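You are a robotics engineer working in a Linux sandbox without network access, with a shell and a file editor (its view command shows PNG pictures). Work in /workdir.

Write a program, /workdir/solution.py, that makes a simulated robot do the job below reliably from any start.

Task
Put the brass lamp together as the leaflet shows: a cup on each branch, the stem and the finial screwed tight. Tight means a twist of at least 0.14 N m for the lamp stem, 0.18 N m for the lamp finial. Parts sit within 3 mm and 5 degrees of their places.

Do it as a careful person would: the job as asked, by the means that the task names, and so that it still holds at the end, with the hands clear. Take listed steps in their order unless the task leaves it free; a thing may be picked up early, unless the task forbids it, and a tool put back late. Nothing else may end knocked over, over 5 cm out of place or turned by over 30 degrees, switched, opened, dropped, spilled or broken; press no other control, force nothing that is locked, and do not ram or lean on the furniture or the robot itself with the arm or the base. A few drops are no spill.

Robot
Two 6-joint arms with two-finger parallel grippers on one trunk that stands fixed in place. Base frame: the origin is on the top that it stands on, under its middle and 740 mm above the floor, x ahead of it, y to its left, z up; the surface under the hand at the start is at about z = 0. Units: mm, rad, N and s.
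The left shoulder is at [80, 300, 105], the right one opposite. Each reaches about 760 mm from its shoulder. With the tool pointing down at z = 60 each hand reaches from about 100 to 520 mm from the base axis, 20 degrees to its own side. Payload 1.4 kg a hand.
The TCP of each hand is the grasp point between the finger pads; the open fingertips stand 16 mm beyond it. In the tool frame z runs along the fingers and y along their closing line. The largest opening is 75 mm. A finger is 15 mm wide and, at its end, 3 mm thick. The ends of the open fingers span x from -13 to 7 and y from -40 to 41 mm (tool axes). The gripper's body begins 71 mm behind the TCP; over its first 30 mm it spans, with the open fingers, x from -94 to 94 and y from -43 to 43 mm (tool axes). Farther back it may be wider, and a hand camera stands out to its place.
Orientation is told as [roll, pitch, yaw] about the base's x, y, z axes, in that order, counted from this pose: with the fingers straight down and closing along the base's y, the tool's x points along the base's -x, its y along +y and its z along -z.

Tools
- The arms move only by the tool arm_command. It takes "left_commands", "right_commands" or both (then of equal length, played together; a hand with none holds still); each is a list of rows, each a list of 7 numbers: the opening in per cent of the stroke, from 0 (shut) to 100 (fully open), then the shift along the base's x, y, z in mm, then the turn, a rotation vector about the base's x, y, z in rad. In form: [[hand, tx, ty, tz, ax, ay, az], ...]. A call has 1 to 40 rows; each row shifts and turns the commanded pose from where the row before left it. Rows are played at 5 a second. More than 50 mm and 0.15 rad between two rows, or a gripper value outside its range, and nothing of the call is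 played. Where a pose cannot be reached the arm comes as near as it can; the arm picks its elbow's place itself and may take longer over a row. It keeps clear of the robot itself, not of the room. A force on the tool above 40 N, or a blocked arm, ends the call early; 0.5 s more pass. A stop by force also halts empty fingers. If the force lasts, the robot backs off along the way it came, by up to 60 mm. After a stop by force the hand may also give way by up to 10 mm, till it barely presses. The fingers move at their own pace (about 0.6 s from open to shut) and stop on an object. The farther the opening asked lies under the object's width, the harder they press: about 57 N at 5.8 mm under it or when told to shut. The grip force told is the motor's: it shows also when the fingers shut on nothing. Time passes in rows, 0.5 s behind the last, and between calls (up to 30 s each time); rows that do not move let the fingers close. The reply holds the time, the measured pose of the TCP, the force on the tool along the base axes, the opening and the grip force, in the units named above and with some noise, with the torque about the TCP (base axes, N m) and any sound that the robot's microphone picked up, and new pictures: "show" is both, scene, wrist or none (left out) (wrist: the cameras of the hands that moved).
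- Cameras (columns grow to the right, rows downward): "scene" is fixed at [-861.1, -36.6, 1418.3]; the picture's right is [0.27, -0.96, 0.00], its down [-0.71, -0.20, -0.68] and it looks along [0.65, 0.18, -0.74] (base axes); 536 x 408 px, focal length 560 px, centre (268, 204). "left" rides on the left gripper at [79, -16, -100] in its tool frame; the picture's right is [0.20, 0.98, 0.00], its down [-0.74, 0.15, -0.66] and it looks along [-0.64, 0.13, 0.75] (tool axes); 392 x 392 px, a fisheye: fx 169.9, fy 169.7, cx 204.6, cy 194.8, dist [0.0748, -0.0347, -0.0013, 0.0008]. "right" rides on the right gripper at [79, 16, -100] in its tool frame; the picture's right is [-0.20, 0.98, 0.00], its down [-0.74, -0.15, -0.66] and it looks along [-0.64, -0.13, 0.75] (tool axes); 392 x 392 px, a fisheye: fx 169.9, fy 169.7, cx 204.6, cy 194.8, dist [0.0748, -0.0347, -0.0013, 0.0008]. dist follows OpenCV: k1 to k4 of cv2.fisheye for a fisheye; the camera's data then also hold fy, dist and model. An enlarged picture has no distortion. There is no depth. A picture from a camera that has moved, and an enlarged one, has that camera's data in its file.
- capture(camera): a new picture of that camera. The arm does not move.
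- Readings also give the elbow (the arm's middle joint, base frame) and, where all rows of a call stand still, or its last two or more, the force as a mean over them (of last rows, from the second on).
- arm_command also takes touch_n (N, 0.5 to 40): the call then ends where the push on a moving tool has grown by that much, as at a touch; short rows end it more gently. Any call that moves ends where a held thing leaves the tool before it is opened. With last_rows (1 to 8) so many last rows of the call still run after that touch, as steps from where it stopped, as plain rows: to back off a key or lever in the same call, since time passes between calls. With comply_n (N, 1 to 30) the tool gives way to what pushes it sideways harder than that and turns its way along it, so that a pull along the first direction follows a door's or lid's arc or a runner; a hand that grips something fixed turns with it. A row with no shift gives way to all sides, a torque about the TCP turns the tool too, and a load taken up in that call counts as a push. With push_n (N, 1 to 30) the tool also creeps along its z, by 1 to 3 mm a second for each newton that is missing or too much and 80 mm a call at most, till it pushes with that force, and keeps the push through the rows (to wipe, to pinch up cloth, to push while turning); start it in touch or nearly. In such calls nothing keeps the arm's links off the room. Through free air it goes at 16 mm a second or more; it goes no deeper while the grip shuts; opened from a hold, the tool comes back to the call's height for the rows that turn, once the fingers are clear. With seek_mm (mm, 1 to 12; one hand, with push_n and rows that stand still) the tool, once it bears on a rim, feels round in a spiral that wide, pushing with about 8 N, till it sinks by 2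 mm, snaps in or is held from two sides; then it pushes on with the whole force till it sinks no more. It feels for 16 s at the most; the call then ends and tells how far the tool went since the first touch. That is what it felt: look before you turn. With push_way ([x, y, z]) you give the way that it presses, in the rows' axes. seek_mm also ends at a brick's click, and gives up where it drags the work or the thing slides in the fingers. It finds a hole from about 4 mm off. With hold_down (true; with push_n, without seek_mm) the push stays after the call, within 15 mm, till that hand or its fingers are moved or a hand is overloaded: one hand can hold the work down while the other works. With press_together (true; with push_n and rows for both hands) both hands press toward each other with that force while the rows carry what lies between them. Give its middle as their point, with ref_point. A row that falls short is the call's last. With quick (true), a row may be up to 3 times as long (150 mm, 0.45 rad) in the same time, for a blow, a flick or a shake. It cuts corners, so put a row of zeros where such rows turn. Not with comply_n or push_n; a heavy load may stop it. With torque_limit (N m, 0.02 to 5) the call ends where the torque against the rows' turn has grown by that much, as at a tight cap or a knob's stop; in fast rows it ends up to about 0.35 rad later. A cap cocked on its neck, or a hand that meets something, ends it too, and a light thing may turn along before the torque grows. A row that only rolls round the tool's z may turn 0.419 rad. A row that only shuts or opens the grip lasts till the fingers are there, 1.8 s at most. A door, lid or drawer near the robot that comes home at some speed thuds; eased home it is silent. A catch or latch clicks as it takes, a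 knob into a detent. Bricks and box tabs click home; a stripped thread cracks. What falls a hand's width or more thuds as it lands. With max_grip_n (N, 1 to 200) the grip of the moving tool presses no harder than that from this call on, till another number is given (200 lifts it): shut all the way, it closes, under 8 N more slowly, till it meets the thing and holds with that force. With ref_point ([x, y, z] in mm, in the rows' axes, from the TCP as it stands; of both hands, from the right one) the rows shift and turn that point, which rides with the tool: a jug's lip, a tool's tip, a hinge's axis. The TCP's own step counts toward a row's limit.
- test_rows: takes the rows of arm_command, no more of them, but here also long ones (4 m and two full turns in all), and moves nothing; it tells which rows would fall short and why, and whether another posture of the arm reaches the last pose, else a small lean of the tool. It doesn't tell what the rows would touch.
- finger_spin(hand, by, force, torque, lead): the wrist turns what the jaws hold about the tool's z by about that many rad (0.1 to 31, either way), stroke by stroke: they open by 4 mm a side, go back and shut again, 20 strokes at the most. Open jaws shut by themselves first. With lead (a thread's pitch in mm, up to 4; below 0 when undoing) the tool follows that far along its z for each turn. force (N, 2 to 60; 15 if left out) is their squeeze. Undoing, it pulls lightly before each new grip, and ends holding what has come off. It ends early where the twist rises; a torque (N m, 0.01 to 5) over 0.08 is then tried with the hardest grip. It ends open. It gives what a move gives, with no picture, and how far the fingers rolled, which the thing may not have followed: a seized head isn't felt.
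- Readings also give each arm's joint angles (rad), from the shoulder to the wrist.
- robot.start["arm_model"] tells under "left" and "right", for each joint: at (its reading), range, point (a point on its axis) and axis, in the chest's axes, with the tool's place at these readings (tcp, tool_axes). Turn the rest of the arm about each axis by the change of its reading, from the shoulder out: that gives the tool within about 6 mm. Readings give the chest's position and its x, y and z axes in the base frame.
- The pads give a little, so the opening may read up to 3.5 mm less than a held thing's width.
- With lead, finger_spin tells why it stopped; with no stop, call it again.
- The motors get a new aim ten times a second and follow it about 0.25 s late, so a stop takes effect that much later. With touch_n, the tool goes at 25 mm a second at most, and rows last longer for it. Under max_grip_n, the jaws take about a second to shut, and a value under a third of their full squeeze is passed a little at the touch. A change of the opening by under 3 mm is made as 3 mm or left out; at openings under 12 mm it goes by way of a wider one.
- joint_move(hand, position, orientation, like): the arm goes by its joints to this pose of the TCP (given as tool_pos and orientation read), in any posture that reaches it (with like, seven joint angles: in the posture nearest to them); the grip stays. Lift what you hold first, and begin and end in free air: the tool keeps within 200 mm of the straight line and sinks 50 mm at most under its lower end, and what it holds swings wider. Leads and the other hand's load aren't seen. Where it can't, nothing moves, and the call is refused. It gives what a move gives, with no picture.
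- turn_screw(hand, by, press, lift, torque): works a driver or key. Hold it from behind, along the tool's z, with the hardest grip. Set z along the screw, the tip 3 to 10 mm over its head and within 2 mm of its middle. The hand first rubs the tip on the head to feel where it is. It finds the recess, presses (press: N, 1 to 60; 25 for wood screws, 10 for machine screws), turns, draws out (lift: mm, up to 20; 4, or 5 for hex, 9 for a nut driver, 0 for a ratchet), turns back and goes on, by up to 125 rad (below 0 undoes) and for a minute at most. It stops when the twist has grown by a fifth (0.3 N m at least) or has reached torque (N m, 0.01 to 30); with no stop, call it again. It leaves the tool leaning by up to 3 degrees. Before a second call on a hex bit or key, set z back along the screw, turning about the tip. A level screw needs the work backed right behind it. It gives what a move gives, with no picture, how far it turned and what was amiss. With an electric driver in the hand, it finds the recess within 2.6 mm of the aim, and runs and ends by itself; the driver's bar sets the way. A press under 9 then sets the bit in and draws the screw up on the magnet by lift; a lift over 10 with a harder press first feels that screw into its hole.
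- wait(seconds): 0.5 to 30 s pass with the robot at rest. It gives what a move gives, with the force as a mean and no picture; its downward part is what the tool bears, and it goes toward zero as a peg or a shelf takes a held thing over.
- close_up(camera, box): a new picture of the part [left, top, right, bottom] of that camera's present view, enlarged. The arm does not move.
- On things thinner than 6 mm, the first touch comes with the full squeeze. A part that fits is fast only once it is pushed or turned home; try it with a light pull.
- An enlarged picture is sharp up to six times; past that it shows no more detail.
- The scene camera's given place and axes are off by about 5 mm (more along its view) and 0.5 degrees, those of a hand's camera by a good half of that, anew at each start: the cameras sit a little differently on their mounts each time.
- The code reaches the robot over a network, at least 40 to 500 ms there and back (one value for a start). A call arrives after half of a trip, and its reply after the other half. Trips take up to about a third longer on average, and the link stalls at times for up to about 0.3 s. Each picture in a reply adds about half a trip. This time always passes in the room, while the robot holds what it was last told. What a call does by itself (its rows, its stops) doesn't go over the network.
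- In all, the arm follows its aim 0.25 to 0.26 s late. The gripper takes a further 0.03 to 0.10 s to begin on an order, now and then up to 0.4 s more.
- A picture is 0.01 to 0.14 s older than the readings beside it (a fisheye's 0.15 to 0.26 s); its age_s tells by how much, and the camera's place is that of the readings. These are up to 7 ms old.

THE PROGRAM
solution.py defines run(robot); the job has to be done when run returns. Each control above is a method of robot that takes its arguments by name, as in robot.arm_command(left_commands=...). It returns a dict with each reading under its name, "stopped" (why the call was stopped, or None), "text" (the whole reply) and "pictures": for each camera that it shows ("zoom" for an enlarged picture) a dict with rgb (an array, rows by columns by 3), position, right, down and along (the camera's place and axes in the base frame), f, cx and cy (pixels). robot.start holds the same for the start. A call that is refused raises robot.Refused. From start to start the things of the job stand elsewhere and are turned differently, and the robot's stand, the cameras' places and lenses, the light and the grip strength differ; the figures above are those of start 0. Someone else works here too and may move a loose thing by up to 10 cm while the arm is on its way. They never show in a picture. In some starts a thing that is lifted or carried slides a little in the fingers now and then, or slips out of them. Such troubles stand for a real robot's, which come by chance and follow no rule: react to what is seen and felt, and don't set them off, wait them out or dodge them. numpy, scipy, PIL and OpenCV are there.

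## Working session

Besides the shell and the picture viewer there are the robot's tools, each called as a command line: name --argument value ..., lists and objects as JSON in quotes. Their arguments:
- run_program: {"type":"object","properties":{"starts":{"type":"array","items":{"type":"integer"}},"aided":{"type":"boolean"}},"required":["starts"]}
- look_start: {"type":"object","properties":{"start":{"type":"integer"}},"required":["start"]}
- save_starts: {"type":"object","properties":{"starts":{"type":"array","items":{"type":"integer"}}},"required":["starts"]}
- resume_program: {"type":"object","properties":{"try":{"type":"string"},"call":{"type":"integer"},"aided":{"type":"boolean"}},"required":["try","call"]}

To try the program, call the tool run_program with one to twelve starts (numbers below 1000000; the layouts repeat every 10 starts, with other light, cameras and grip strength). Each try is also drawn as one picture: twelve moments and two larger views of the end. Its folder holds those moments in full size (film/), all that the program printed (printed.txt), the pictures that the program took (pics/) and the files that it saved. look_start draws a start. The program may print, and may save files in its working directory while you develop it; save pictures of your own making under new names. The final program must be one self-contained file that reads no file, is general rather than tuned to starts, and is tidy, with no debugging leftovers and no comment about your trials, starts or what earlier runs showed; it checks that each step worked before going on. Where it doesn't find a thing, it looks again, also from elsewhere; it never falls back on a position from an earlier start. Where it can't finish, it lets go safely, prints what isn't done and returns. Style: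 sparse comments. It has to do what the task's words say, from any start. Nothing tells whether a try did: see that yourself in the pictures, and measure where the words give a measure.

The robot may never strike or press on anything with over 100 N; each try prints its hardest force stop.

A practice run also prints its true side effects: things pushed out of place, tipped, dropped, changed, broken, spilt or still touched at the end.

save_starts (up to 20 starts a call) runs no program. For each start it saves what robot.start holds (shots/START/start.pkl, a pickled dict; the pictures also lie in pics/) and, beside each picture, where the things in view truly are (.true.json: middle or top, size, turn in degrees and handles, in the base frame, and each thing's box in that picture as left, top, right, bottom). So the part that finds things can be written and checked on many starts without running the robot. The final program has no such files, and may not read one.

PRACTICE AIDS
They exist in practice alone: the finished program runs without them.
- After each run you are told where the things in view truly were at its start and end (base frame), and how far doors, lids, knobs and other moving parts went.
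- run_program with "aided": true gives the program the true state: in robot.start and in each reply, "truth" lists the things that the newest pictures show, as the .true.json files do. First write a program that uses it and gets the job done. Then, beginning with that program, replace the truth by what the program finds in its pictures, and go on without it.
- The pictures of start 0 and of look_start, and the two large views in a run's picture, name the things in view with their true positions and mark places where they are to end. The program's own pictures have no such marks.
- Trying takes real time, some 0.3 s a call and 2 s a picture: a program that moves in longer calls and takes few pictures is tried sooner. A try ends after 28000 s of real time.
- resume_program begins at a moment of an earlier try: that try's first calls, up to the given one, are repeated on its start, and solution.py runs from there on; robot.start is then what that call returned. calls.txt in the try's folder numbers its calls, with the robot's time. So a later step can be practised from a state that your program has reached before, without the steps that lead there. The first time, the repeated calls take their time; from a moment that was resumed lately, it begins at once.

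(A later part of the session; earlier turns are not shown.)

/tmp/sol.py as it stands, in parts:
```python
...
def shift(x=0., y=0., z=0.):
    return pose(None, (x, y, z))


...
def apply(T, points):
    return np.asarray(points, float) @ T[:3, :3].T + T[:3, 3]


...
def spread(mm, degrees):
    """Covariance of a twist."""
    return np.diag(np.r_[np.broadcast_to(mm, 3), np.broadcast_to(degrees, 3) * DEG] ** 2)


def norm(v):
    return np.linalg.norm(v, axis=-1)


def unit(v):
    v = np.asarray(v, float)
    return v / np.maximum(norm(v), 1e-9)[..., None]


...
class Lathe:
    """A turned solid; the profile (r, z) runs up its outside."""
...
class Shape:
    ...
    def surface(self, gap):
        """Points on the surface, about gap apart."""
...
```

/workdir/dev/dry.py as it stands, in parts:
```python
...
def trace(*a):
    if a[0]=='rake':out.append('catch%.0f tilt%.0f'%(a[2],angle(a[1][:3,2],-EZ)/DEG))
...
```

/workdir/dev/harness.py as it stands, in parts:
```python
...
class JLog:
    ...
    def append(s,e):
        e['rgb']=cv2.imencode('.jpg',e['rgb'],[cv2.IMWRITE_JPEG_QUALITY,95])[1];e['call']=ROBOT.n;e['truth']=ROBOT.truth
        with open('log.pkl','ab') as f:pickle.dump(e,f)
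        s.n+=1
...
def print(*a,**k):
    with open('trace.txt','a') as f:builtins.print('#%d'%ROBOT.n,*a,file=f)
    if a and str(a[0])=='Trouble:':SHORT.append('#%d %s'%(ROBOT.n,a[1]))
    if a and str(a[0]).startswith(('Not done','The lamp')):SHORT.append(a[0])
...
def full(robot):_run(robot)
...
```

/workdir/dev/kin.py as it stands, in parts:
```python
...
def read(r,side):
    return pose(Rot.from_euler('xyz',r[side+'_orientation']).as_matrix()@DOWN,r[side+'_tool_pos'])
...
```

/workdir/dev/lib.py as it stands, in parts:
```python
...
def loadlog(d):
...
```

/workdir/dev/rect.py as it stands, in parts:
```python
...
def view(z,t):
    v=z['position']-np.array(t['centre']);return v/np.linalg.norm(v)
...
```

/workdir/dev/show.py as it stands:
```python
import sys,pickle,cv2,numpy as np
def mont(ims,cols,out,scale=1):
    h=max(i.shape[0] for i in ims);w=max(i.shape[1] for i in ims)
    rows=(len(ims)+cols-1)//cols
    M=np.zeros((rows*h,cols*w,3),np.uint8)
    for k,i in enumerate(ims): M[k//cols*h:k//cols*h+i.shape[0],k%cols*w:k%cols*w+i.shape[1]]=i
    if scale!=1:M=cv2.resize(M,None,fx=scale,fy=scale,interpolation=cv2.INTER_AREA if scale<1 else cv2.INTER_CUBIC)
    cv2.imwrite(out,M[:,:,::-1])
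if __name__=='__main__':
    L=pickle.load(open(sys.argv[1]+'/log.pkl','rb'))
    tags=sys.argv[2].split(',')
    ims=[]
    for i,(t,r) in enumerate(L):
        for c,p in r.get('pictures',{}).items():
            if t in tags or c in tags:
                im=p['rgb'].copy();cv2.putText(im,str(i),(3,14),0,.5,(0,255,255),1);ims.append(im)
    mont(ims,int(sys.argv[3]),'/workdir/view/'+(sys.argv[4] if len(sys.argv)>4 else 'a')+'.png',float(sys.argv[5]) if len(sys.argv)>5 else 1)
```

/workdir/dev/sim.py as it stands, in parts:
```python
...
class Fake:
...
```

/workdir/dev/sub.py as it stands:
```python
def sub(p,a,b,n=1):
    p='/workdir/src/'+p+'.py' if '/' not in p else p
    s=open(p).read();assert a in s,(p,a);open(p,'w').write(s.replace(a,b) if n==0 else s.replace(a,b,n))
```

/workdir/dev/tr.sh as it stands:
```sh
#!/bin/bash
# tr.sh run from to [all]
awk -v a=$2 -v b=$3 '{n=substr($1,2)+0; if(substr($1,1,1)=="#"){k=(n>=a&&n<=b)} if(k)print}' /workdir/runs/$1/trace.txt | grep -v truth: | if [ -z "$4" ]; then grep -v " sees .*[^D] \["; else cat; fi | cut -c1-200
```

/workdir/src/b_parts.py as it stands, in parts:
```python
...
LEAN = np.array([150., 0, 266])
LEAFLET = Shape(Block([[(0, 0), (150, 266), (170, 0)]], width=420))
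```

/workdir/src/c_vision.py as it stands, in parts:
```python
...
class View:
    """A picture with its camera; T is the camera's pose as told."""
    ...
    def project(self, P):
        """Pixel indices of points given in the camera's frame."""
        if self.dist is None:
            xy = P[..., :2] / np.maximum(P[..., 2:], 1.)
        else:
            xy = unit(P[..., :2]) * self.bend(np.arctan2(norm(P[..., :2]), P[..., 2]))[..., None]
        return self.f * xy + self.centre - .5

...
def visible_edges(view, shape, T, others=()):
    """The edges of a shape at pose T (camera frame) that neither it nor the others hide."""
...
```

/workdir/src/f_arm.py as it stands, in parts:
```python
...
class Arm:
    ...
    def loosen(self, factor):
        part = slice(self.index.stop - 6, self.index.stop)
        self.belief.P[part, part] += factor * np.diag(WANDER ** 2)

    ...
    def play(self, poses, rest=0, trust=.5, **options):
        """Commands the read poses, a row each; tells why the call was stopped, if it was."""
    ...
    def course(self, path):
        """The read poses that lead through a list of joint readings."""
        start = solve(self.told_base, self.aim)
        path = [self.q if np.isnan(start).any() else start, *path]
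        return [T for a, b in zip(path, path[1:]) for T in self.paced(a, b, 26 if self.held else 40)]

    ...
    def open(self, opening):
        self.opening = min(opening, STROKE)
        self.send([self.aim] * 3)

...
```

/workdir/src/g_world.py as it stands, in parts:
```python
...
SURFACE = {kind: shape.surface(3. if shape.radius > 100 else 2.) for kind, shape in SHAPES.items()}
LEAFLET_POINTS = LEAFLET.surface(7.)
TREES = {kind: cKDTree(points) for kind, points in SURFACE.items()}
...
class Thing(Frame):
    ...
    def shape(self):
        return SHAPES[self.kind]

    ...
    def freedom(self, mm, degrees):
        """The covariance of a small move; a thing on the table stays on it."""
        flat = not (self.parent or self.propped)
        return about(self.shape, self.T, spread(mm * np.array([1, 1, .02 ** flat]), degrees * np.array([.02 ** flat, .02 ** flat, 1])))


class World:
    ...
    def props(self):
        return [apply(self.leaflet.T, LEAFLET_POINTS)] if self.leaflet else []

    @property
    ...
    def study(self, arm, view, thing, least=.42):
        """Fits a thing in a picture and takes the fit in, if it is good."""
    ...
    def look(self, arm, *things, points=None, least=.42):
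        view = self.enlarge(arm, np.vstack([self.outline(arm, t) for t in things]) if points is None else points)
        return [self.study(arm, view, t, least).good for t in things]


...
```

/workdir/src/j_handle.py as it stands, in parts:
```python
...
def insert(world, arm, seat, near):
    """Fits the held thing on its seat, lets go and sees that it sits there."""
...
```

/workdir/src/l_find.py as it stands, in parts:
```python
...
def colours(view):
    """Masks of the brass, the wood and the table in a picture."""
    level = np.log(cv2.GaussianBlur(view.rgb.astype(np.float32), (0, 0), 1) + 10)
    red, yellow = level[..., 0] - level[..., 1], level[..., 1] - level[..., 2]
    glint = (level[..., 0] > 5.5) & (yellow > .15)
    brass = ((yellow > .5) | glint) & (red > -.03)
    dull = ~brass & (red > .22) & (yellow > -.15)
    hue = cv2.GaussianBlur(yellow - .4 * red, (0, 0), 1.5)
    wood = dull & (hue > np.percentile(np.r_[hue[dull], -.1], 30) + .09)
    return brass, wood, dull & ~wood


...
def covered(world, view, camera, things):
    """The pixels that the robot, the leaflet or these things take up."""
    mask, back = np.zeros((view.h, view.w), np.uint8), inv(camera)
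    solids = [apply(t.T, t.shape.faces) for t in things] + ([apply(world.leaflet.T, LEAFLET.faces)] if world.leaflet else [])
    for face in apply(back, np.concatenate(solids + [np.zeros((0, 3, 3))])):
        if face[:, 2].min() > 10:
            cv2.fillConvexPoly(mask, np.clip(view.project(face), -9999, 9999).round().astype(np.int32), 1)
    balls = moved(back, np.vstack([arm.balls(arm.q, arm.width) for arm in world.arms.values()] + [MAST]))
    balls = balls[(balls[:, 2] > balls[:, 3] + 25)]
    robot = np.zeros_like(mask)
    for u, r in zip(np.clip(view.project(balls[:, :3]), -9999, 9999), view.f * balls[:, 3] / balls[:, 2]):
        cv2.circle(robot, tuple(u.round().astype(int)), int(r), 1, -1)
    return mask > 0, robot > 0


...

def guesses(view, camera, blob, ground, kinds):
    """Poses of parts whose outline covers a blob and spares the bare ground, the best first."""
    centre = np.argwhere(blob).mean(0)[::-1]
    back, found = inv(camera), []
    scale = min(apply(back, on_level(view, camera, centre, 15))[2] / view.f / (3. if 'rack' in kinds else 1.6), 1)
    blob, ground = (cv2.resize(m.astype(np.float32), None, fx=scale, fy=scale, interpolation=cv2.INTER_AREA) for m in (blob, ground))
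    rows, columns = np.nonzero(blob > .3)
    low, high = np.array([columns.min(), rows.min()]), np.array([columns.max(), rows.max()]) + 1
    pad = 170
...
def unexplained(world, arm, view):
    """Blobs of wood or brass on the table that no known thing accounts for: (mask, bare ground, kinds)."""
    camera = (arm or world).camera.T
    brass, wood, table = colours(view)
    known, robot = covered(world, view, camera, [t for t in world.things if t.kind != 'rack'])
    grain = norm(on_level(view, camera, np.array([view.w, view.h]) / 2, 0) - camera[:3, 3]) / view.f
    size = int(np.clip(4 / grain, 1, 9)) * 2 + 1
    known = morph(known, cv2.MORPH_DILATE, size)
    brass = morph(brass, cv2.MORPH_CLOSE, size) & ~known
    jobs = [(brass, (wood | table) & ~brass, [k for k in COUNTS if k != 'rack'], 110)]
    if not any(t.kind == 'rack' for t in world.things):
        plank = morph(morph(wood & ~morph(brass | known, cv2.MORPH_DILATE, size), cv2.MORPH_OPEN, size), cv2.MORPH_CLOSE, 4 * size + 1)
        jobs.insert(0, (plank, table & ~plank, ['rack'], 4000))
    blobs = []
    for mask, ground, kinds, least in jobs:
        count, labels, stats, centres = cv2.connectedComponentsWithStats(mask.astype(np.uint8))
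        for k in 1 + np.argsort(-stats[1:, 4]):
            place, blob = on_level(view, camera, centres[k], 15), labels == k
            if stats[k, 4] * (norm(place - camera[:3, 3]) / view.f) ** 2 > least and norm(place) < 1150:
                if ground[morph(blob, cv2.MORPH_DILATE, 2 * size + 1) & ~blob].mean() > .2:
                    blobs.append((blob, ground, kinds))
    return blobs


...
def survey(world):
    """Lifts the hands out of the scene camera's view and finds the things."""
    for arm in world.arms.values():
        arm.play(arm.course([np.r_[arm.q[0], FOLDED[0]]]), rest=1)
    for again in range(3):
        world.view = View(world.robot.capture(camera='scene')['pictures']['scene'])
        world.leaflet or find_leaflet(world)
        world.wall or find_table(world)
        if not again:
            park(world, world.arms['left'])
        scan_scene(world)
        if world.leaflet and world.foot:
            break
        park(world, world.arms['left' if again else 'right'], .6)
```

```bash
cd /workdir/dev; cat > /tmp/can3.py <<'EOF'
import sys;sys.path.insert(0,'/workdir/dev')
from sim import *
import glob
def lemon(view):
    level = np.log(cv2.GaussianBlur(view.rgb.astype(np.float32), (0, 0), 1) + 10)
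    red, yellow = level[..., 0] - level[..., 1], level[..., 1] - level[..., 2]
    return (yellow > .7) & (red < .235 * yellow) & (level[..., 0] < 5.45)
def can_scores(world, view, camera, spots):
    yellow = lemon(view).astype(np.float32)
    blind = covered(world, view, camera, [])[1] | (cv2.blur(view.rgb.max(2), (5, 5)) < 12)
    yellow[blind & (yellow == 0)] = np.nan
    side = unit(np.cross(spots - camera[:3, 3], EZ))[:, None]
    front = np.cross(EZ, side)
    heights = np.linspace(12, 180, 9)[:, None] * EZ
    def share(offsets):
        u = view.project(apply(inv(camera), spots[:, None] + np.concatenate(offsets, 1))).astype(np.float32)
        seen = cv2.remap(yellow, u, None, cv2.INTER_NEAREST, borderValue=np.nan)
        n = (~np.isnan(seen)).sum(1)
        return np.nansum(seen, 1) / (n + 1), n / seen.shape[1]
    inner, shown = share([heights + d * side for d in (-22, -8, 8, 22)])
    outer, _ = share([heights + d * side for d in (-38, 38)] + [38 * (np.cos(a) * front + np.sin(a) * side) for a in (-.8, -.4, 0, .4, .8)])
    return (inner - outer) * shown ** .25, shown
spots = np.stack(np.meshgrid(np.arange(-150, 750, 7.), np.arange(-800, 800, 7.), [0.]), -1).reshape(-1, 3)
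for n in range(20):
    w=World(Fake(n));out=[]
    for e in (w.arms['right'],w.arms['left'],w):
        t0=time.time();s,sh=can_scores(w,e.view,e.camera.T,spots);k=np.argmax(s)
        out.append('%s %.2f/%.2f'%(spots[k,:2],s[k],sh[k]))
    print(n,*out,sep=' | ')
for r in (40,41,42,43,45,46):
    L=loadlog(f'/workdir/runs/028_start{r}');res=[]
    for i,e in enumerate(L):
        if i%3:continue
        rgb=e['rgb'] if e['rgb'].ndim==3 else cv2.imdecode(e['rgb'],1)
        class V:pass
        v=V();v.rgb=rgb;b=colours(v)[0]
        if b.sum()>500:res.append((round(lemon(v)[b].mean(),2),i))
    print(r,np.percentile([x[0] for x in res],[50,90,99]),sorted(res)[-5:])
EOF
grep -n "def loadlog" -A12 lib.py; python /tmp/can3.py
```

```text
72:def loadlog(d):
73-    L=[]
74-    with open(d+'/log.pkl','rb') as f:
75-        while 1:
76-            try:e=pickle.load(f)
77-            except EOFError:break
78-            if isinstance(e,list):return e
79-            L.append(e)
80-    return L
0 | [ 186. -562.] 0.46/0.28 | [-150. -800.] 0.00/0.00 | [ 242. -492.] 0.65/0.89
1 | [ 179. -443.] 0.46/0.39 | [424. 131.] 0.03/0.97 | [ 186. -471.] 0.47/0.94
2 | [ 305. -548.] 0.71/0.94 | [361.  19.] 0.13/0.08 | [-150. -800.] 0.00/0.00
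3 | [ 298. -527.] 0.74/0.97 | [396. 278.] 0.03/0.81 | [ 284. -429.] 0.42/0.64
4 | [ 256. -422.] 0.33/0.28 | [375. 180.] 0.11/0.97 | [-150. -800.] 0.00/0.00
5 | [ 249. -513.] 0.31/0.08 | [361. 215.] 0.08/1.00 | [ 242. -604.] 0.40/0.08
6 | [ 732. -534.] 0.31/0.22 | [-150. -800.] 0.00/0.00 | [ 718. -464.] 0.66/1.00
7 | [ 186. -562.] 0.46/0.28 | [340. 222.] 0.20/0.97 | [277. 201.] 0.08/1.00
8 | [ 200. -478.] 0.43/0.50 | [473. 278.] 0.14/0.67 | [ 172. -499.] 0.47/0.33
9 | [ 193. -457.] 0.38/0.58 | [319. 166.] 0.08/0.61 | [ 200. -443.] 0.35/0.42
10 | [ 186. -562.] 0.40/0.28 | [284. 327.] 0.03/0.83 | [200. 103.] 0.12/0.11
11 | [ 179. -464.] 0.39/0.39 | [396.  82.] 0.04/0.67 | [284. -51.] 0.20/0.03
12 | [ 417. -786.] 0.66/0.89 | [368.  26.] 0.09/0.17 | [ 263. -632.] 0.35/0.50
13 | [ 291. -527.] 0.64/0.94 | [396. 208.] 0.08/1.00 | [ 312. -478.] 0.55/0.47
14 | [ 249. -499.] 0.31/0.08 | [270. 173.] 0.07/0.25 | [ 277. -513.] 0.55/0.78
15 | [ 263. -485.] 0.33/0.28 | [375. 152.] 0.06/0.89 | [ 256. -555.] 0.29/0.25
16 | [ 746. -541.] 0.61/0.22 | [-150. -800.] 0.00/0.00 | [249. 712.] 0.09/0.53
17 | [ 186. -471.] 0.40/0.50 | [333.  47.] 0.13/0.08 | [-3.  5.] 0.20/0.03
18 | [ 200. -471.] 0.50/0.50 | [543. 292.] 0.10/0.44 | [ 200. -450.] 0.43/0.92
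19 | [ 186. -562.] 0.46/0.28 | [333. 257.] 0.14/1.00 | [ 249. -492.] 0.66/1.00
40 [0.01 0.02 0.18] [(np.float64(0.02), 228), (np.float64(0.02), 231), (np.float64(0.04), 150), (np.float64(0.04), 156), (np.float64(0.89), 33)]
41 [0.01 0.03 0.06] [(np.float64(0.06), 27), (np.float64(0.06), 186), (np.float64(0.06), 270), (np.float64(0.06), 288), (np.float64(0.11), 36)]
42 [0.07 0.32 0.41] [(np.float64(0.38), 486), (np.float64(0.4), 378), (np.float64(0.41), 90), (np.float64(0.89), 18), (np.float64(0.89), 414)]
43 [0.01 0.32 0.91] [(np.float64(0.68), 33), (np.float64(0.81), 387), (np.float64(0.91), 393), (np.float64(0.94), 30), (np.float64(0.94), 36)]
45 [0.01 0.03 0.08] [(np.float64(0.08), 54), (np.float64(0.08), 213), (np.float64(0.08), 687), (np.float64(0.1), 48), (np.float64(0.1), 51)]
46 [0.01 0.23 0.39] [(np.float64(0.35), 363), (np.float64(0.36), 291), (np.float64(0.38), 402), (np.float64(0.41), 294), (np.float64(0.59), 84)]
```

```bash
cd /workdir/dev; PYTHONPATH=. python - <<'EOF'
from sub import sub
sub('l_find','''    """Masks of the brass, the wood and the table in a picture."""''','''    """Masks of the brass (with all else that is yellow), the wood, the table and the can's lemon yellow."""''')
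sub('l_find',"""    return brass, wood, dull & ~wood
""","""    cast = np.clip(np.median(np.r_[red[dull & ~wood], np.full(200, .45)]) - .45, -.1, .1)
    return brass, wood, dull & ~wood, (yellow > .7) & (red - .8 * cast < .235 * yellow) & (level[..., 0] < 5.45)
""")
sub('l_find',"brass, wood, table = colours(view)","brass, wood, table, lemon = colours(view)")
sub('l_find',"""                    blobs.append((blob, ground, kinds))""","""                    blobs.append((blob, ground, ['can'] if lemon[blob].mean() > .6 else kinds))""")
sub('l_find',"""def guesses(view""",'''def can_scores(world, view, camera, spots):
    """How well a picture agrees with the can standing on each of these spots."""
    _, _, table, lemon = colours(view)
    blind = (covered(world, view, camera, [])[1] | (cv2.blur(view.rgb.max(2), (5, 5)) < 12)) & ~lemon
    side = unit(np.cross(spots - camera[:3, 3], EZ))[:, None]
    heights = np.linspace(12, 180, 9)[:, None] * EZ

    def share(mask, offsets):
        u = view.project(apply(inv(camera), spots[:, None] + np.concatenate(offsets, 1))).astype(np.float32)
        seen = cv2.remap(np.where(blind, np.nan, mask).astype(np.float32), u, None, cv2.INTER_NEAREST, borderValue=np.nan)
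        return np.nansum(seen, 1) / ((~np.isnan(seen)).sum(1) + .1 * seen.shape[1])

    arc = [np.cos(a) * np.cross(EZ, side) + np.sin(a) * side for a in (-.8, -.4, 0, .4, .8)]
    body = share(lemon, [heights + d * side for d in (-22, -8, 8, 22)]) - share(lemon, [heights + d * side for d in (-38, 38)])
    return body * (1 + share(table, [37 * way for way in arc]) - share(table, [21 * way for way in arc]))


def find_can(world, shots):
    """Finds the tall can, which the arms may hide from the scene camera, in wide pictures: (camera, view, its pose)."""
    spots = np.stack(np.meshgrid(np.arange(-150, 800, 7.), np.arange(-800, 800, 7.), [0.]), -1).reshape(-1, 3)
    scores = np.array([can_scores(world, view, camera, spots) for view, camera in shots])
    trace('can', [(spots[s.argmax(), :2].tolist(), s.max().round(2)) for s in scores])
    if scores.max() > .45:
        weights = np.maximum(scores.max(0) - .8 * scores.max(), 0) * (norm(spots - spots[scores.max(0).argmax()]) < 60)
        world.things.append(Thing(world.belief, 'can', shift(*weights @ spots / weights.sum()), spread((15, 15, 0), 0)))


def guesses(view''')
EOF
cat > /tmp/can3.py <<'EOF'
import sys;sys.path.insert(0,'/workdir/dev')
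from sim import *
spots = np.stack(np.meshgrid(np.arange(-150, 750, 7.), np.arange(-800, 800, 7.), [0.]), -1).reshape(-1, 3)
for n in range(20):
    w=World(Fake(n));out=[]
    for e in (w.arms['right'],w.arms['left'],w):
        t0=time.time();s=can_scores(w,e.view,e.camera.T,spots);k=np.argmax(s)
        out.append('%s %.2f'%(spots[k,:2],s[k]))
    print(n,*out,sep=' | ')
for r in (40,41,42,43,45,46):
    L=loadlog(f'/workdir/runs/028_start{r}');res=[]
    for i,e in enumerate(L):
        if i%3:continue
        rgb=e['rgb'] if e['rgb'].ndim==3 else cv2.imdecode(e['rgb'],1)
        class V:pass
        v=V();v.rgb=rgb;c=colours(v);b=c[0]
        if b.sum()>500:res.append((float(round(c[3][b].mean(),2)),i))
    print(r,np.percentile([x[0] for x in res],[50,90,99]),sorted(res)[-7:])
EOF
python /tmp/can3.py; grep -h -i "can" ../runs/028_start4[0-6]/printed.txt | head
```

```text
0 | [ 193. -527.] 0.67 | [333. 222.] 0.02 | [ 235. -471.] 0.72
1 | [ 186. -422.] 0.60 | [-150. -800.] 0.00 | [ 179. -422.] 0.53
2 | [ 298. -520.] 0.75 | [361.  19.] 0.15 | [-150. -800.] 0.00
3 | [ 298. -527.] 0.78 | [-150. -800.] 0.00 | [ 284. -429.] 0.49
4 | [ 249. -506.] 0.45 | [-150. -800.] 0.00 | [284. 131.] 0.06
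5 | [ 249. -513.] 0.45 | [354. 131.] 0.08 | [ 242. -604.] 0.45
6 | [ 732. -534.] 0.34 | [326. 201.] 0.03 | [ 718. -464.] 0.66
7 | [ 179. -534.] 0.70 | [410. 117.] 0.10 | [277. 166.] 0.15
8 | [ 193. -422.] 0.62 | [298. 166.] 0.06 | [ 172. -499.] 0.51
9 | [ 179. -534.] 0.70 | [312. 180.] 0.05 | [ 207. -485.] 0.40
10 | [ 186. -534.] 0.71 | [-150. -800.] 0.00 | [200. 110.] 0.09
11 | [ 165. -499.] 0.62 | [-150. -800.] 0.00 | [284. 341.] 0.36
12 | [ 298. -534.] 0.69 | [368.  33.] 0.08 | [ 263. -639.] 0.39
13 | [ 291. -527.] 0.77 | [-150. -800.] 0.00 | [ 312. -478.] 0.58
14 | [ 249. -485.] 0.47 | [340. 264.] 0.04 | [ 277. -513.] 0.54
15 | [ 256. -541.] 0.45 | [403. 222.] 0.03 | [ 242. -555.] 0.48
16 | [ 746. -541.] 0.69 | [-150. -800.] 0.00 | [ 508. -247.] 0.12
17 | [ 179. -520.] 0.68 | [382.  75.] 0.05 | [39.  5.] 0.22
18 | [ 200. -471.] 0.65 | [312. 166.] 0.06 | [ 193. -506.] 0.48
19 | [ 179. -534.] 0.78 | [312. 166.] 0.11 | [ 249. -492.] 0.73
40 [0.04 0.14 0.43] [(0.16, 192), (0.16, 216), (0.18, 198), (0.2, 3), (0.24, 18), (0.33, 54), (0.92, 33)]
41 [0.03 0.19 0.35] [(0.29, 21), (0.29, 87), (0.32, 36), (0.34, 33), (0.35, 12), (0.37, 39), (0.59, 9)]
42 [0.02 0.14 0.37] [(0.32, 90), (0.32, 93), (0.34, 555), (0.35, 549), (0.38, 486), (0.92, 18), (0.92, 414)]
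43 [0.01 0.23 0.91] [(0.35, 15), (0.65, 33), (0.67, 27), (0.78, 387), (0.91, 393), (0.95, 30), (0.95, 36)]
45 [0.02 0.14 0.26] [(0.23, 396), (0.25, 51), (0.26, 360), (0.26, 384), (0.26, 390), (0.28, 48), (0.28, 726)]
46 [0.04 0.18 0.57] [(0.35, 81), (0.38, 402), (0.5, 33), (0.57, 60), (0.57, 75), (0.59, 84), (0.6, 27)]
calls 566 time 636 real 509 cpu 104; #472 left hand out of reach, approached as far as the arm can; #511 no free path; #514 no free path; #522 no free path; #529 right hand out of reach, approached as far as the arm can; #534 no free path; #538 right hand out of reach, approached as far as the arm can; #543 no free path; #549 right hand out of reach, approached as far as the arm can; #556 no free path; #561 no free path; Not done: 1 x cup not fitted, 1 x stem not fitted, 1 x dish not fitted, 1 x spacer not fitted, 1 x bowl not fitted, 1 x finial not fitted.
calls 1239 time 1534 real 1229 cpu 112; #661 left hand out of reach, approached as far as the arm can; #811 the spacer does not go home; #842 the spacer does not sit right; #971 the finial is not where it was; #987 stopped in row 4 (left hand): the force on the tool passed its limit at 40 N (the readings are from after the stop); the commanded pose is now the measured one; The lamp is assembled.
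calls 1413 time 1754 real 1360 cpu 99; #247 the branch has moved; #285 the branch cannot be set down as it is held; #313 the branch cannot be set down as it is held; #341 the branch cannot be set down as it is held; #370 the branch cannot be set down as it is held; #398 the branch cannot be set down as it is held; #865 the spacer is not where it was; #942 the spacer is not where it was; #1007 the spacer does not go home; #1061 the spacer does not sit right; #1069 the spacer has moved; The lamp is assembled.
```

```bash
cd /workdir/dev; cat > /tmp/can4.py <<'EOF'
import sys;sys.path.insert(0,'/workdir/dev')
from sim import *
ims=[]
for n,p in ((9,(205,-474)),(3,(276,-474)),(1,(205,-403)),(4,(276,-474))):
    w=World(Fake(n));a=w.arms['right'];v=a.view;b,wood,table,lem=colours(v)
    m=np.dstack([table*120+wood*60,lem*255,b*120]).astype(np.uint8)
    u=v.project(apply(inv(a.camera.T),SURFACE['can'][np.abs(SURFACE['can'][:,2]%48)<2]+[*p,0]))
    col=[]
    for im in (v.rgb,m):
        im=cv2.resize(im[60:290,:125],None,fx=3,fy=3,interpolation=cv2.INTER_NEAREST)
        for x,y in ((u+.5-[0,60])*3).astype(int)[::3]:cv2.circle(im,(x,y),1,(0,255,255),-1)
        col.append(im)
    ims.append(np.vstack(col))
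cv2.imwrite('/workdir/view/a.png',cv2.resize(np.hstack(ims)[...,::-1],None,fx=.7,fy=.7,interpolation=cv2.INTER_AREA))
EOF
python /tmp/can4.py
```

```text
(no output)
```

View /workdir/view/a.png

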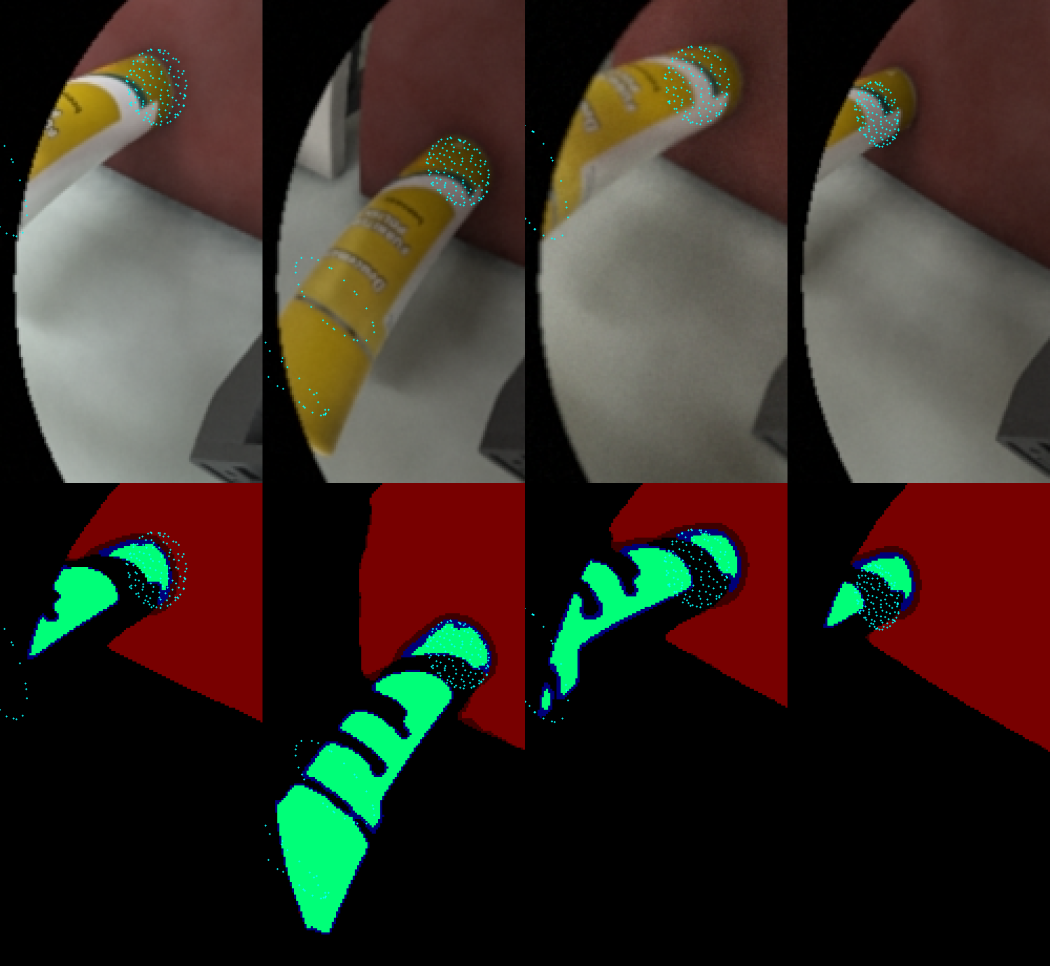

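```bash
cd /workdir/dev; PYTHONPATH=. python - <<'EOF'
from sub import sub
sub('l_find',"np.cos(a) * np.cross(EZ, side)","np.cos(a) * np.cross(side, EZ)")
EOF
python /tmp/can3.py | head -20
```

```text
0 | [ 207. -478.] 0.75 | [333. 222.] 0.03 | [ 200. -457.] 1.11
1 | [ 207. -387.] 0.71 | [-150. -800.] 0.00 | [ 200. -352.] 0.68
2 | [ 277. -464.] 1.09 | [361.  26.] 0.18 | [-150. -800.] 0.00
3 | [ 284. -464.] 0.96 | [-150. -800.] 0.00 | [ 284. -429.] 0.88
4 | [ 242. -492.] 0.56 | [-150. -800.] 0.00 | [284. 131.] 0.08
5 | [ 249. -513.] 0.45 | [354. 131.] 0.08 | [ 263. -492.] 0.54
6 | [ 732. -534.] 0.34 | [326. 201.] 0.04 | [ 676. -485.] 1.06
7 | [ 193. -478.] 0.80 | [410. 117.] 0.10 | [298. 166.] 0.26
8 | [ 207. -408.] 0.93 | [298. 166.] 0.07 | [ 186. -373.] 0.59
9 | [ 186. -492.] 0.71 | [410. 187.] 0.05 | [ 207. -464.] 0.61
10 | [ 186. -534.] 0.71 | [-150. -800.] 0.00 | [200. 110.] 0.09
11 | [ 179. -429.] 0.63 | [-150. -800.] 0.00 | [284. 341.] 0.36
12 | [ 270. -471.] 0.91 | [368.  33.] 0.12 | [ 263. -639.] 0.39
13 | [ 270. -471.] 0.99 | [-150. -800.] 0.00 | [ 263. -443.] 0.77
14 | [ 249. -485.] 0.55 | [340. 264.] 0.04 | [ 277. -513.] 0.54
15 | [ 277. -464.] 0.54 | [361. 250.] 0.03 | [ 263. -471.] 0.58
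16 | [ 746. -541.] 0.69 | [-150. -800.] 0.00 | [ 508. -247.] 0.22
17 | [ 186. -485.] 0.83 | [333. 201.] 0.06 | [116.   5.] 0.36
18 | [ 214. -408.] 0.77 | [319. 166.] 0.05 | [ 193. -506.] 0.48
19 | [ 193. -478.] 0.88 | [312. 166.] 0.08 | [ 207. -457.] 1.06
```

```bash
cd /workdir/dev; PYTHONPATH=. python - <<'EOF'
from sub import sub
sub('l_find',"""    return body * (1 + share(table, [37 * way for way in arc]) - share(table, [21 * way for way in arc]))""",
"""    base = share(table, [38 * way for way in arc]) - share(table, [20 * way for way in arc])
    return body + 2.5 * np.clip(body, 0, .3) * base""")
EOF
python /tmp/can3.py | head -20
```

```text
0 | [ 207. -478.] 1.07 | [333. 222.] 0.03 | [ 200. -457.] 1.26
1 | [ 207. -387.] 1.05 | [-150. -800.] 0.00 | [ 200. -359.] 1.07
2 | [ 277. -464.] 1.25 | [361.  26.] 0.22 | [-150. -800.] 0.00
3 | [ 284. -464.] 1.19 | [-150. -800.] 0.00 | [ 284. -429.] 1.09
4 | [ 270. -443.] 0.74 | [-150. -800.] 0.00 | [361. 138.] 0.12
5 | [ 277. -457.] 0.64 | [354. 131.] 0.10 | [ 263. -492.] 0.93
6 | [ 732. -534.] 0.34 | [326. 201.] 0.05 | [ 676. -485.] 1.24
7 | [ 193. -478.] 1.10 | [410. 117.] 0.13 | [298. 166.] 0.43
8 | [ 207. -408.] 1.17 | [298. 166.] 0.07 | [ 186. -373.] 1.02
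9 | [ 200. -485.] 0.93 | [347. 250.] 0.07 | [ 207. -464.] 1.00
10 | [ 207. -478.] 0.99 | [-150. -800.] 0.00 | [200. 110.] 0.09
11 | [ 193. -394.] 1.03 | [-150. -800.] 0.00 | [284. 341.] 0.58
12 | [ 270. -471.] 1.16 | [368.  33.] 0.15 | [ 263. -639.] 0.39
13 | [ 270. -471.] 1.20 | [-150. -800.] 0.00 | [ 263. -443.] 1.03
14 | [ 256. -436.] 0.64 | [340. 264.] 0.06 | [ 270. -324.] 0.67
15 | [ 277. -464.] 0.93 | [361. 250.] 0.04 | [ 256. -478.] 0.99
16 | [ 641. -471.] 0.69 | [-150. -800.] 0.00 | [ 508. -247.] 0.38
17 | [ 200. -485.] 1.09 | [333. 201.] 0.10 | [116.   5.] 0.58
18 | [ 214. -408.] 1.09 | [305. 222.] 0.07 | [ 214. -457.] 0.54
19 | [ 207. -471.] 1.07 | [340. 257.] 0.08 | [ 207. -457.] 1.24
```

```bash
cd /workdir/dev; PYTHONPATH=. python - <<'EOF'
from sub import sub
import re
s=open('/workdir/src/l_find.py').read()
a=s.index('def can_scores');b=s.index('def guesses(')
s=s[:a]+'''def find_can(world, arm, view):
    """Looks for the tall can in a hand's wide picture, since an arm may hide it from the scene camera."""
    camera, (_, _, table, lemon) = arm.camera.T, colours(view)
    blind = (covered(world, view, camera, [])[1] | (cv2.blur(view.rgb.max(2), (5, 5)) < 12)) & ~lemon
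    spots = camera[:3, 3] * [1, 1, 0] + np.stack(np.meshgrid(*[np.arange(-450, 450, 6.)] * 2, [0.]), -1).reshape(-1, 3)
    side = unit(np.cross(spots - camera[:3, 3], EZ))[:, None]
    heights = np.linspace(12, 180, 9)[:, None] * EZ
    arc = [np.cos(a) * np.cross(side, EZ) + np.sin(a) * side for a in (-.8, -.4, 0, .4, .8)]

    def share(mask, offsets):
        u = view.project(apply(inv(camera), spots[:, None] + np.concatenate(offsets, 1))).astype(np.float32)
        seen = cv2.remap(np.where(blind, np.nan, mask).astype(np.float32), u, None, cv2.INTER_NEAREST, borderValue=np.nan)
        return np.nansum(seen, 1) / ((~np.isnan(seen)).sum(1) + .1 * seen.shape[1])

    body = share(lemon, [heights + d * side for d in (-22, -8, 8, 22)]) - share(lemon, [heights + d * side for d in (-38, 38)])
    base = share(table, [38 * way for way in arc]) - share(table, [20 * way for way in arc])
    scores = body + 2.5 * np.clip(body, 0, .3) * base
    trace('can', arm.side, spots[scores.argmax(), :2].round(), scores.max().round(2))
    if scores.max() > .55:
        can = Thing(world.belief, 'can', shift(*spots[scores.argmax()]), spread((15, 15, 0), 0))
        can.trust = scores.max() / 2
        world.things.append(can)


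'''+s[b:]
open('/workdir/src/l_find.py','w').write(s)
sub('l_find',"""        arm.play(arm.course([np.r_[arm.q[0], FOLDED[0]]]), rest=1)
""","""        find_can(world, arm, arm.view)
        arm.play(arm.course([np.r_[arm.q[0], FOLDED[0]]]), rest=1)
        find_can(world, arm, View(world.robot.capture(camera=arm.side)['pictures'][arm.side]))
""")
sub('l_find',"""    solids = [apply(t.T, t.shape.faces) for t in things] + (""","""    solids = [apply(t.T, (ROUND_CAN if t.kind == 'can' else t.shape).faces) for t in things]
    solids += (""")
sub('l_find',"""    solids += ([apply(world.leaflet.T, LEAFLET.faces)] if world.leaflet else [])""","""    solids += [apply(world.leaflet.T, LEAFLET.faces)] if world.leaflet else []""")
sub('b_parts',"""LEAFLET = Shape(""","""ROUND_CAN = Shape(Lathe([(0, 0), (54, 0), (54, 200), (0, 200)]))
LEAFLET = Shape(""")
sub('g_world',"""LEAFLET_POINTS = LEAFLET.surface(7.)""","""LEAFLET_POINTS, CAN_POINTS = LEAFLET.surface(7.), ROUND_CAN.surface(7.)""")
sub('g_world',"""        return [apply(self.leaflet.T, LEAFLET_POINTS)] if self.leaflet else []
""","""        cans = [apply(t.T, CAN_POINTS) for t in self.things if t.kind == 'can']
        return cans + ([apply(self.leaflet.T, LEAFLET_POINTS)] if self.leaflet else [])
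""")
EOF
grep -n "ROUND_CAN" ../src/*.py | wc -l; sed -i 's/ROUND_CAN/CAN_BERTH/g' ../src/*.py; ./tr.sh 028_start43 0 60 all | grep -i -E "identify|spacer|cup" | head -30
```

```text
3
#7  [0] identify 777.0 388.0 16.0 branch0 0.97(q0.72 s0.86)
#9  [2] identify 442.0 515.0 15.0 branch0 1.01(q0.76 s0.83)
#12  [4] identify 742.0 240.0 19.0 branch0 0.98(q0.72 s0.89) branch2p 0.51(q0.51 s0.75) branch2 0.43(q0.36 s0.75)
#14  [6] identify
#15  [7] identify 432.0 200.0 64.0 foot0 1.02(q0.70 s1.08) foot0 1.01(q0.70 s1.04) foot0 0.74(q0.48 s1.02)
#16  [9] identify 337.0 128.0 11.0 stem1 1.00(q0.71 s0.98) spacer1 0.51(q0.51 s0.68) spacer1 0.50(q0.50 s0.68)
#17  [11] identify 227.0 88.0 28.0 cup0 1.08(q0.75 s1.11) cup2 0.53(q0.37 s1.04) cup2 0.52(q0.37 s1.04)
#17  [12] scene sees cup q0.75 n248 s1.7  [-1.2  0.1 11. ] [ 0.  -0.1  0. ]
#18  [13] identify 418.0 -1.0 25.0 cup0 1.09(q0.77 s1.09) cup2 0.56(q0.40 s1.02) cup2 0.55(q0.39 s1.02)
#18  [14] scene sees cup q0.77 n253 s1.4  [-1.5  0.2  8.1] [-0.  -0.2  0. ]
#19  [15] identify 605.0 273.0 -3.0 branch1 0.89(q0.72 s0.85)
#20  [17] identify 333.0 260.0 19.0 branch0 0.95(q0.70 s0.82)
#21  [19] identify 577.0 112.0 18.0 finial1 0.96(q0.66 s1.01) finial1 0.87(q0.65 s0.74) finial1p 0.79(q0.66 s0.74)
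#23  [21] identify 21.0 120.0 28.0 cup0 0.99(q0.68 s1.02) cup2p 0.48(q0.44 s0.92) cup2p 0.44(q0.42 s0.88)
#23  [22] scene sees cup q0.68 n235 s1.6  [-0.8  0.  10.8] [-0.  0.  0.]
#24  [23] identify 118.0 75.0 26.0 cup0 1.04(q0.70 s1.10) cup2 0.53(q0.38 s0.99) cup2 0.52(q0.37 s0.99)
#24  [24] scene sees cup q0.71 n239 s1.5  [-0.9  0.1  9.7] [-0.  -0.1  0. ]
#25  [25] identify 175.0 129.0 25.0 cup0 1.07(q0.74 s1.11) cup2 0.53(q0.38 s1.03) cup2 0.51(q0.36 s1.03)
#25  [26] scene sees cup q0.74 n245 s1.4  [-0.9 -0.   8.3] [-0.  -0.1  0. ]
#28  [27] identify 257.0 -179.0 8.0 bowl0 0.97(q0.70 s0.90) bowl1 0.87(q0.73 s0.90)
#29  [29] identify 251.0 -464.0 15.0 cup2 0.71(q0.58 s0.71) cup2 0.63(q0.52 s0.71) spacer0 0.61(q0.37 s0.88)
#29  [30] scene sees cup q0.55 n27 s0.3  [ 0.3  0.5 -1.3] [ 0.7 -0.  -0.3]
#30  [31] identify 319.0 -495.0 17.0 spacer1 0.89(q0.80 s0.67) spacer1 0.85(q0.77 s0.67) spacer1 0.83(q0.74 s0.74)
#30  [32] scene sees spacer q0.00 n0 s0.0 BAD [0. 0. 0.] [0. 0. 0.]
#32  [33] identify 131.0 -126.0 -5.0 dish0 1.07(q0.73 s1.12) dish1 0.89(q0.73 s1.10)
#33  [35] identify 271.0 -470.0 11.0 spacer0 0.66(q0.40 s0.87) spacer0 0.66(q0.40 s0.87) spacer1 0.57(q0.41 s0.87)
#33  [36] scene sees spacer q0.41 n23 s3.1 BAD [ 30.5 -19.7   1. ] [-0.  0.  0.]
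```

```bash
cd /workdir/dev; PYTHONPATH=. python - <<'EOF'
from sub import sub
sub('l_find',"""        merit = found.quality + .3 * score - .1 * propped - .08 * (way > 0 and kind not in ('stem', 'finial'))
""","""        shown = found.count / max(len(visible_edges(view, SHAPES[kind], found.T)[0]), SHAPES[kind].radius)
        merit = found.quality + .3 * score - .1 * propped - .08 * (way > 0 and kind not in ('stem', 'finial')) - max(.6 - shown, 0)
""")
sub('l_find',"""    merit, found, _, kind, _, flat, propped = fits[0]
    thing = Thing(world.belief, kind, camera.T @ found.T if propped else flat, spread(.15, .25))
    rack = [t for t in world.things if t.kind == 'rack']
    thing.propped = propped or any((np.abs(apply(inv(t.T) @ thing.T, SURFACE[kind])[:, :2]) < [108, 58]).all(1).any() for t in rack)
""","""    merit, found, _, kind, _, flat, propped = fits[0]
    thing = Thing(world.belief, kind, camera.T @ found.T if propped else flat, spread(.15, .25))
    thing.propped = propped or on_rack(world, thing)
""")
sub('l_find',"""    world.study(arm, view, thing)
    return thing
""","""    world.study(arm, view, thing)
    for other in [t for t in world.things if not t.propped and not t.parent and on_rack(world, t)]:
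        other.propped = True
        other.loosen(other.freedom(4, 6))
""")
sub('l_find',"""    if not fits or fits[0][0] < .62:
        return None
""","""    if not fits or fits[0][0] < .62:
        return
""")
sub('l_find',"""def identify(world""","""def on_rack(world, thing):
    racks = [t for t in world.things if t.kind == 'rack' and thing.kind in JOINTS]
    return any((np.abs(apply(inv(t.T) @ thing.T, SURFACE[thing.kind])[:, :2]) < [108, 58]).all(1).any() for t in racks)


def identify(world""")
sub('j_handle',"""    thing.loosen(thing.freedom(4, 7))
    arm.loosen(8)
""","""    thing.propped = True
    thing.loosen(thing.freedom(4, 7))
    arm.loosen(8)
""")
EOF
./tr.sh 028_start41 960 1010 all; sed -n 976,990p ../runs/028_start41/calls.txt | cut -c1-260
```

```text
#961  [436] left sees bowl q0.62 n470 s1.3  [-0.1 -0.9 -0.8] [-0.   0.1 -0. ]
#961 placed bowl True [ 0.41 -0.78  0.  ]
#962  [437] scene sees bowl q0.66 n499 s2.1  [ 1.1  0.4 -0.2] [-0.1 -0.1  0. ]
#963 --- checkpoint 963 t=1094 cpu=73
#963 scores [[-30]]
#963 carry left finial [682. 531.  12.] to [340. 511.  14.] False 9.8 58.0
#966  [438] left sees finial q0.59 n144 s2.2  [-1.   0.7  2. ] [-0.2 -0.3 -0.1]
#968  [439] left sees finial q0.01 n145 s0.6 BAD [0.4 0.1 0. ] [-0.  0.  0.]
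#969  [440] left sees finial q0.03 n144 s0.9 BAD [-0.5 -0.2  0.1] [-0.  -0.  -0.1]
#970  [441] left sees finial q0.11 n144 s2.8 BAD [-5.4 -5.4  8.4] [-2.6  0.1 -0.8]
#971  [442] scene sees finial q0.00 n0 s0.0 BAD [0. 0. 0.] [0. 0. 0.]
#971 Trouble: the finial is not where it was
#973 --- checkpoint 973 t=1108 cpu=77
#975  [443] identify 702.0 621.0 13.0 finial1 0.97(q0.70 s0.92) finial1 0.62(q0.39 s1.01) finial1 0.62(q0.39 s1.01)
#975  [444] left sees finial q0.71 n164 s1.6  [-0.4  0.   0. ] [0.  0.5 0.1]
#976 --- checkpoint 976 t=1108 cpu=78
#976 scores [[-30]]
#976 carry left finial [702. 621.  12.] to [206. -15.  14.] False -1.4 26.0
#979  [445] left sees finial q0.62 n146 s1.2  [-0.8 -0.7  0.6] [-0.1 -0.2 -0. ]
#981  [446] left sees finial q0.58 n130 s2.7  [-0.4 -1.5  0.5] [0.1 0.  0. ]
#983  [447] left sees finial q0.60 n131 s4.2  [ 2.3 -0.7  0.2] [ 0.   0.3 -0.1]
#983  [448] left sees finial q0.60 n130 s1.5  [ 2.3 -0.7  0.2] [-0.1  0.3 -0.1]
#985  [449] left sees finial q0.14 n142 s2.4 BAD [ 1.4 -0.2 -0.1] [ 0.   0.2 -0. ]
#987    stopped: stopped in row 4 (left hand): the force on the tool passed its limit at 40 N (the readings are from after the stop); the commanded pose is now the measured one
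#987 Trouble: stopped in row 4 (left hand): the force on the tool passed its limit at 40 N (the readings are from after the stop); the commanded pose is now the measured one
#989 --- checkpoint 989 t=1133 cpu=90
#989 scores [[-30]]
#989 carry left finial [704. 619.  12.] to [206. -15.  14.] False -7.5 26.0
#992  [450] left sees finial q0.62 n140 s5.1  [-2.5  3.1 -0.8] [-0.9 -0.2  0.1]
#992  [451] left sees finial q0.61 n130 s1.5  [-2.6  3.  -1.1] [-1.5 -0.4  0.1]
#994  [452] left sees finial q0.61 n130 s5.4  [ 1.2 -3.   1. ] [0.4 0.3 0.2]
#994  [453] left sees finial q0.60 n131 s1.1  [ 1.2 -3.   1.1] [ 0.5  0.5 -0.1]
#996  [454] left sees finial q0.58 n130 s5.1  [ 3.4 -1.9  0.2] [0.1 0.2 0.2]
#996  [455] left sees finial q0.60 n130 s1.2  [ 3.4 -1.9  0.4] [ 0.   0.1 -0.1]
#998  [456] left sees finial q0.16 n131 s3.4 BAD [ 2.9 -0.5 -0.7] [0.  0.4 0.1]
#1002 gripped 26.0 24.4 51.2
#1004  [457] left sees finial q0.57 n115 s1.9  [ 3.4 -0.1 -3.7] [-0.7  1.8 -0. ]
#1004 in hand [ 3.35 -0.07 -3.57 -0.74  1.79  0.  ] 24.4 [ 6.5  4.2 -0.4]
#1008  [458] left sees finial q0.61 n113 s0.4  [-0.  -0.   0.2] [-0.1 -0.1 -0. ]
976 1109.2 s capture
977 1120.6 s test_rows
978 1122.8 s arm_command
979 1122.8 s close_up
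980 1124.7 s arm_command
981 1124.7 s close_up
982 1126.2 s arm_command
983 1126.2 s close_up
984 1127.9 s arm_command
985 1127.9 s close_up
986 1129.2 s arm_command
987 1130.7 s arm_command
988 1132.8 s wait
989 1132.9 s capture
990 1147.8 s test_rows
```

```bash
cd /workdir/dev; PYTHONPATH=. python - <<'EOF'
from sub import sub
sub('j_handle',"""    thing.propped = True
    thing.loosen(thing.freedom(4, 7))
    arm.loosen(8)
    return world.look(arm, thing)[0] or world.look(None, thing)[0]
""","""    arm.loosen(8)
    for thing.propped in (thing.propped, True):
        thing.loosen(thing.freedom(4, 7))
        if world.look(arm, thing)[0] or world.look(None, thing)[0]:
            return True
    return False
""")
EOF
python sl.py ../runs/028_start41 446,448,449,455,456,457 3 1; sed -n 1,30p sl.py; ls ../runs/028_start41 | grep -v ck
```

```text
from lib import *
import sys
from show import mont
L=loadlog(sys.argv[1]);ims=[]
idx=[]
for a in sys.argv[2].split(','):
    if ':' in a:b,c=a.split(':');idx+=range(len(L))[int(b or 0):int(c or len(L))]
    else:idx.append(int(a))
s=float(sys.argv[4]) if len(sys.argv)>4 else 1
for i in idx:
    e=L[i];v,o=logview(e)
    im=draw(v,[(SHAPES[e['kind']],e['T'])] if e['kind'] and len(sys.argv)<6 else [],s=s,others=o);cv2.putText(im,'%d %s %.2f'%(i,e['kind'],e['q']),(3,14),0,.5,(0,255,255),1);ims.append(im)
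mont(ims,int(sys.argv[3]),'/workdir/view/a.png')
calls.txt
film
film.png
log.pkl
pics
printed.txt
solution.py
trace.txt
```

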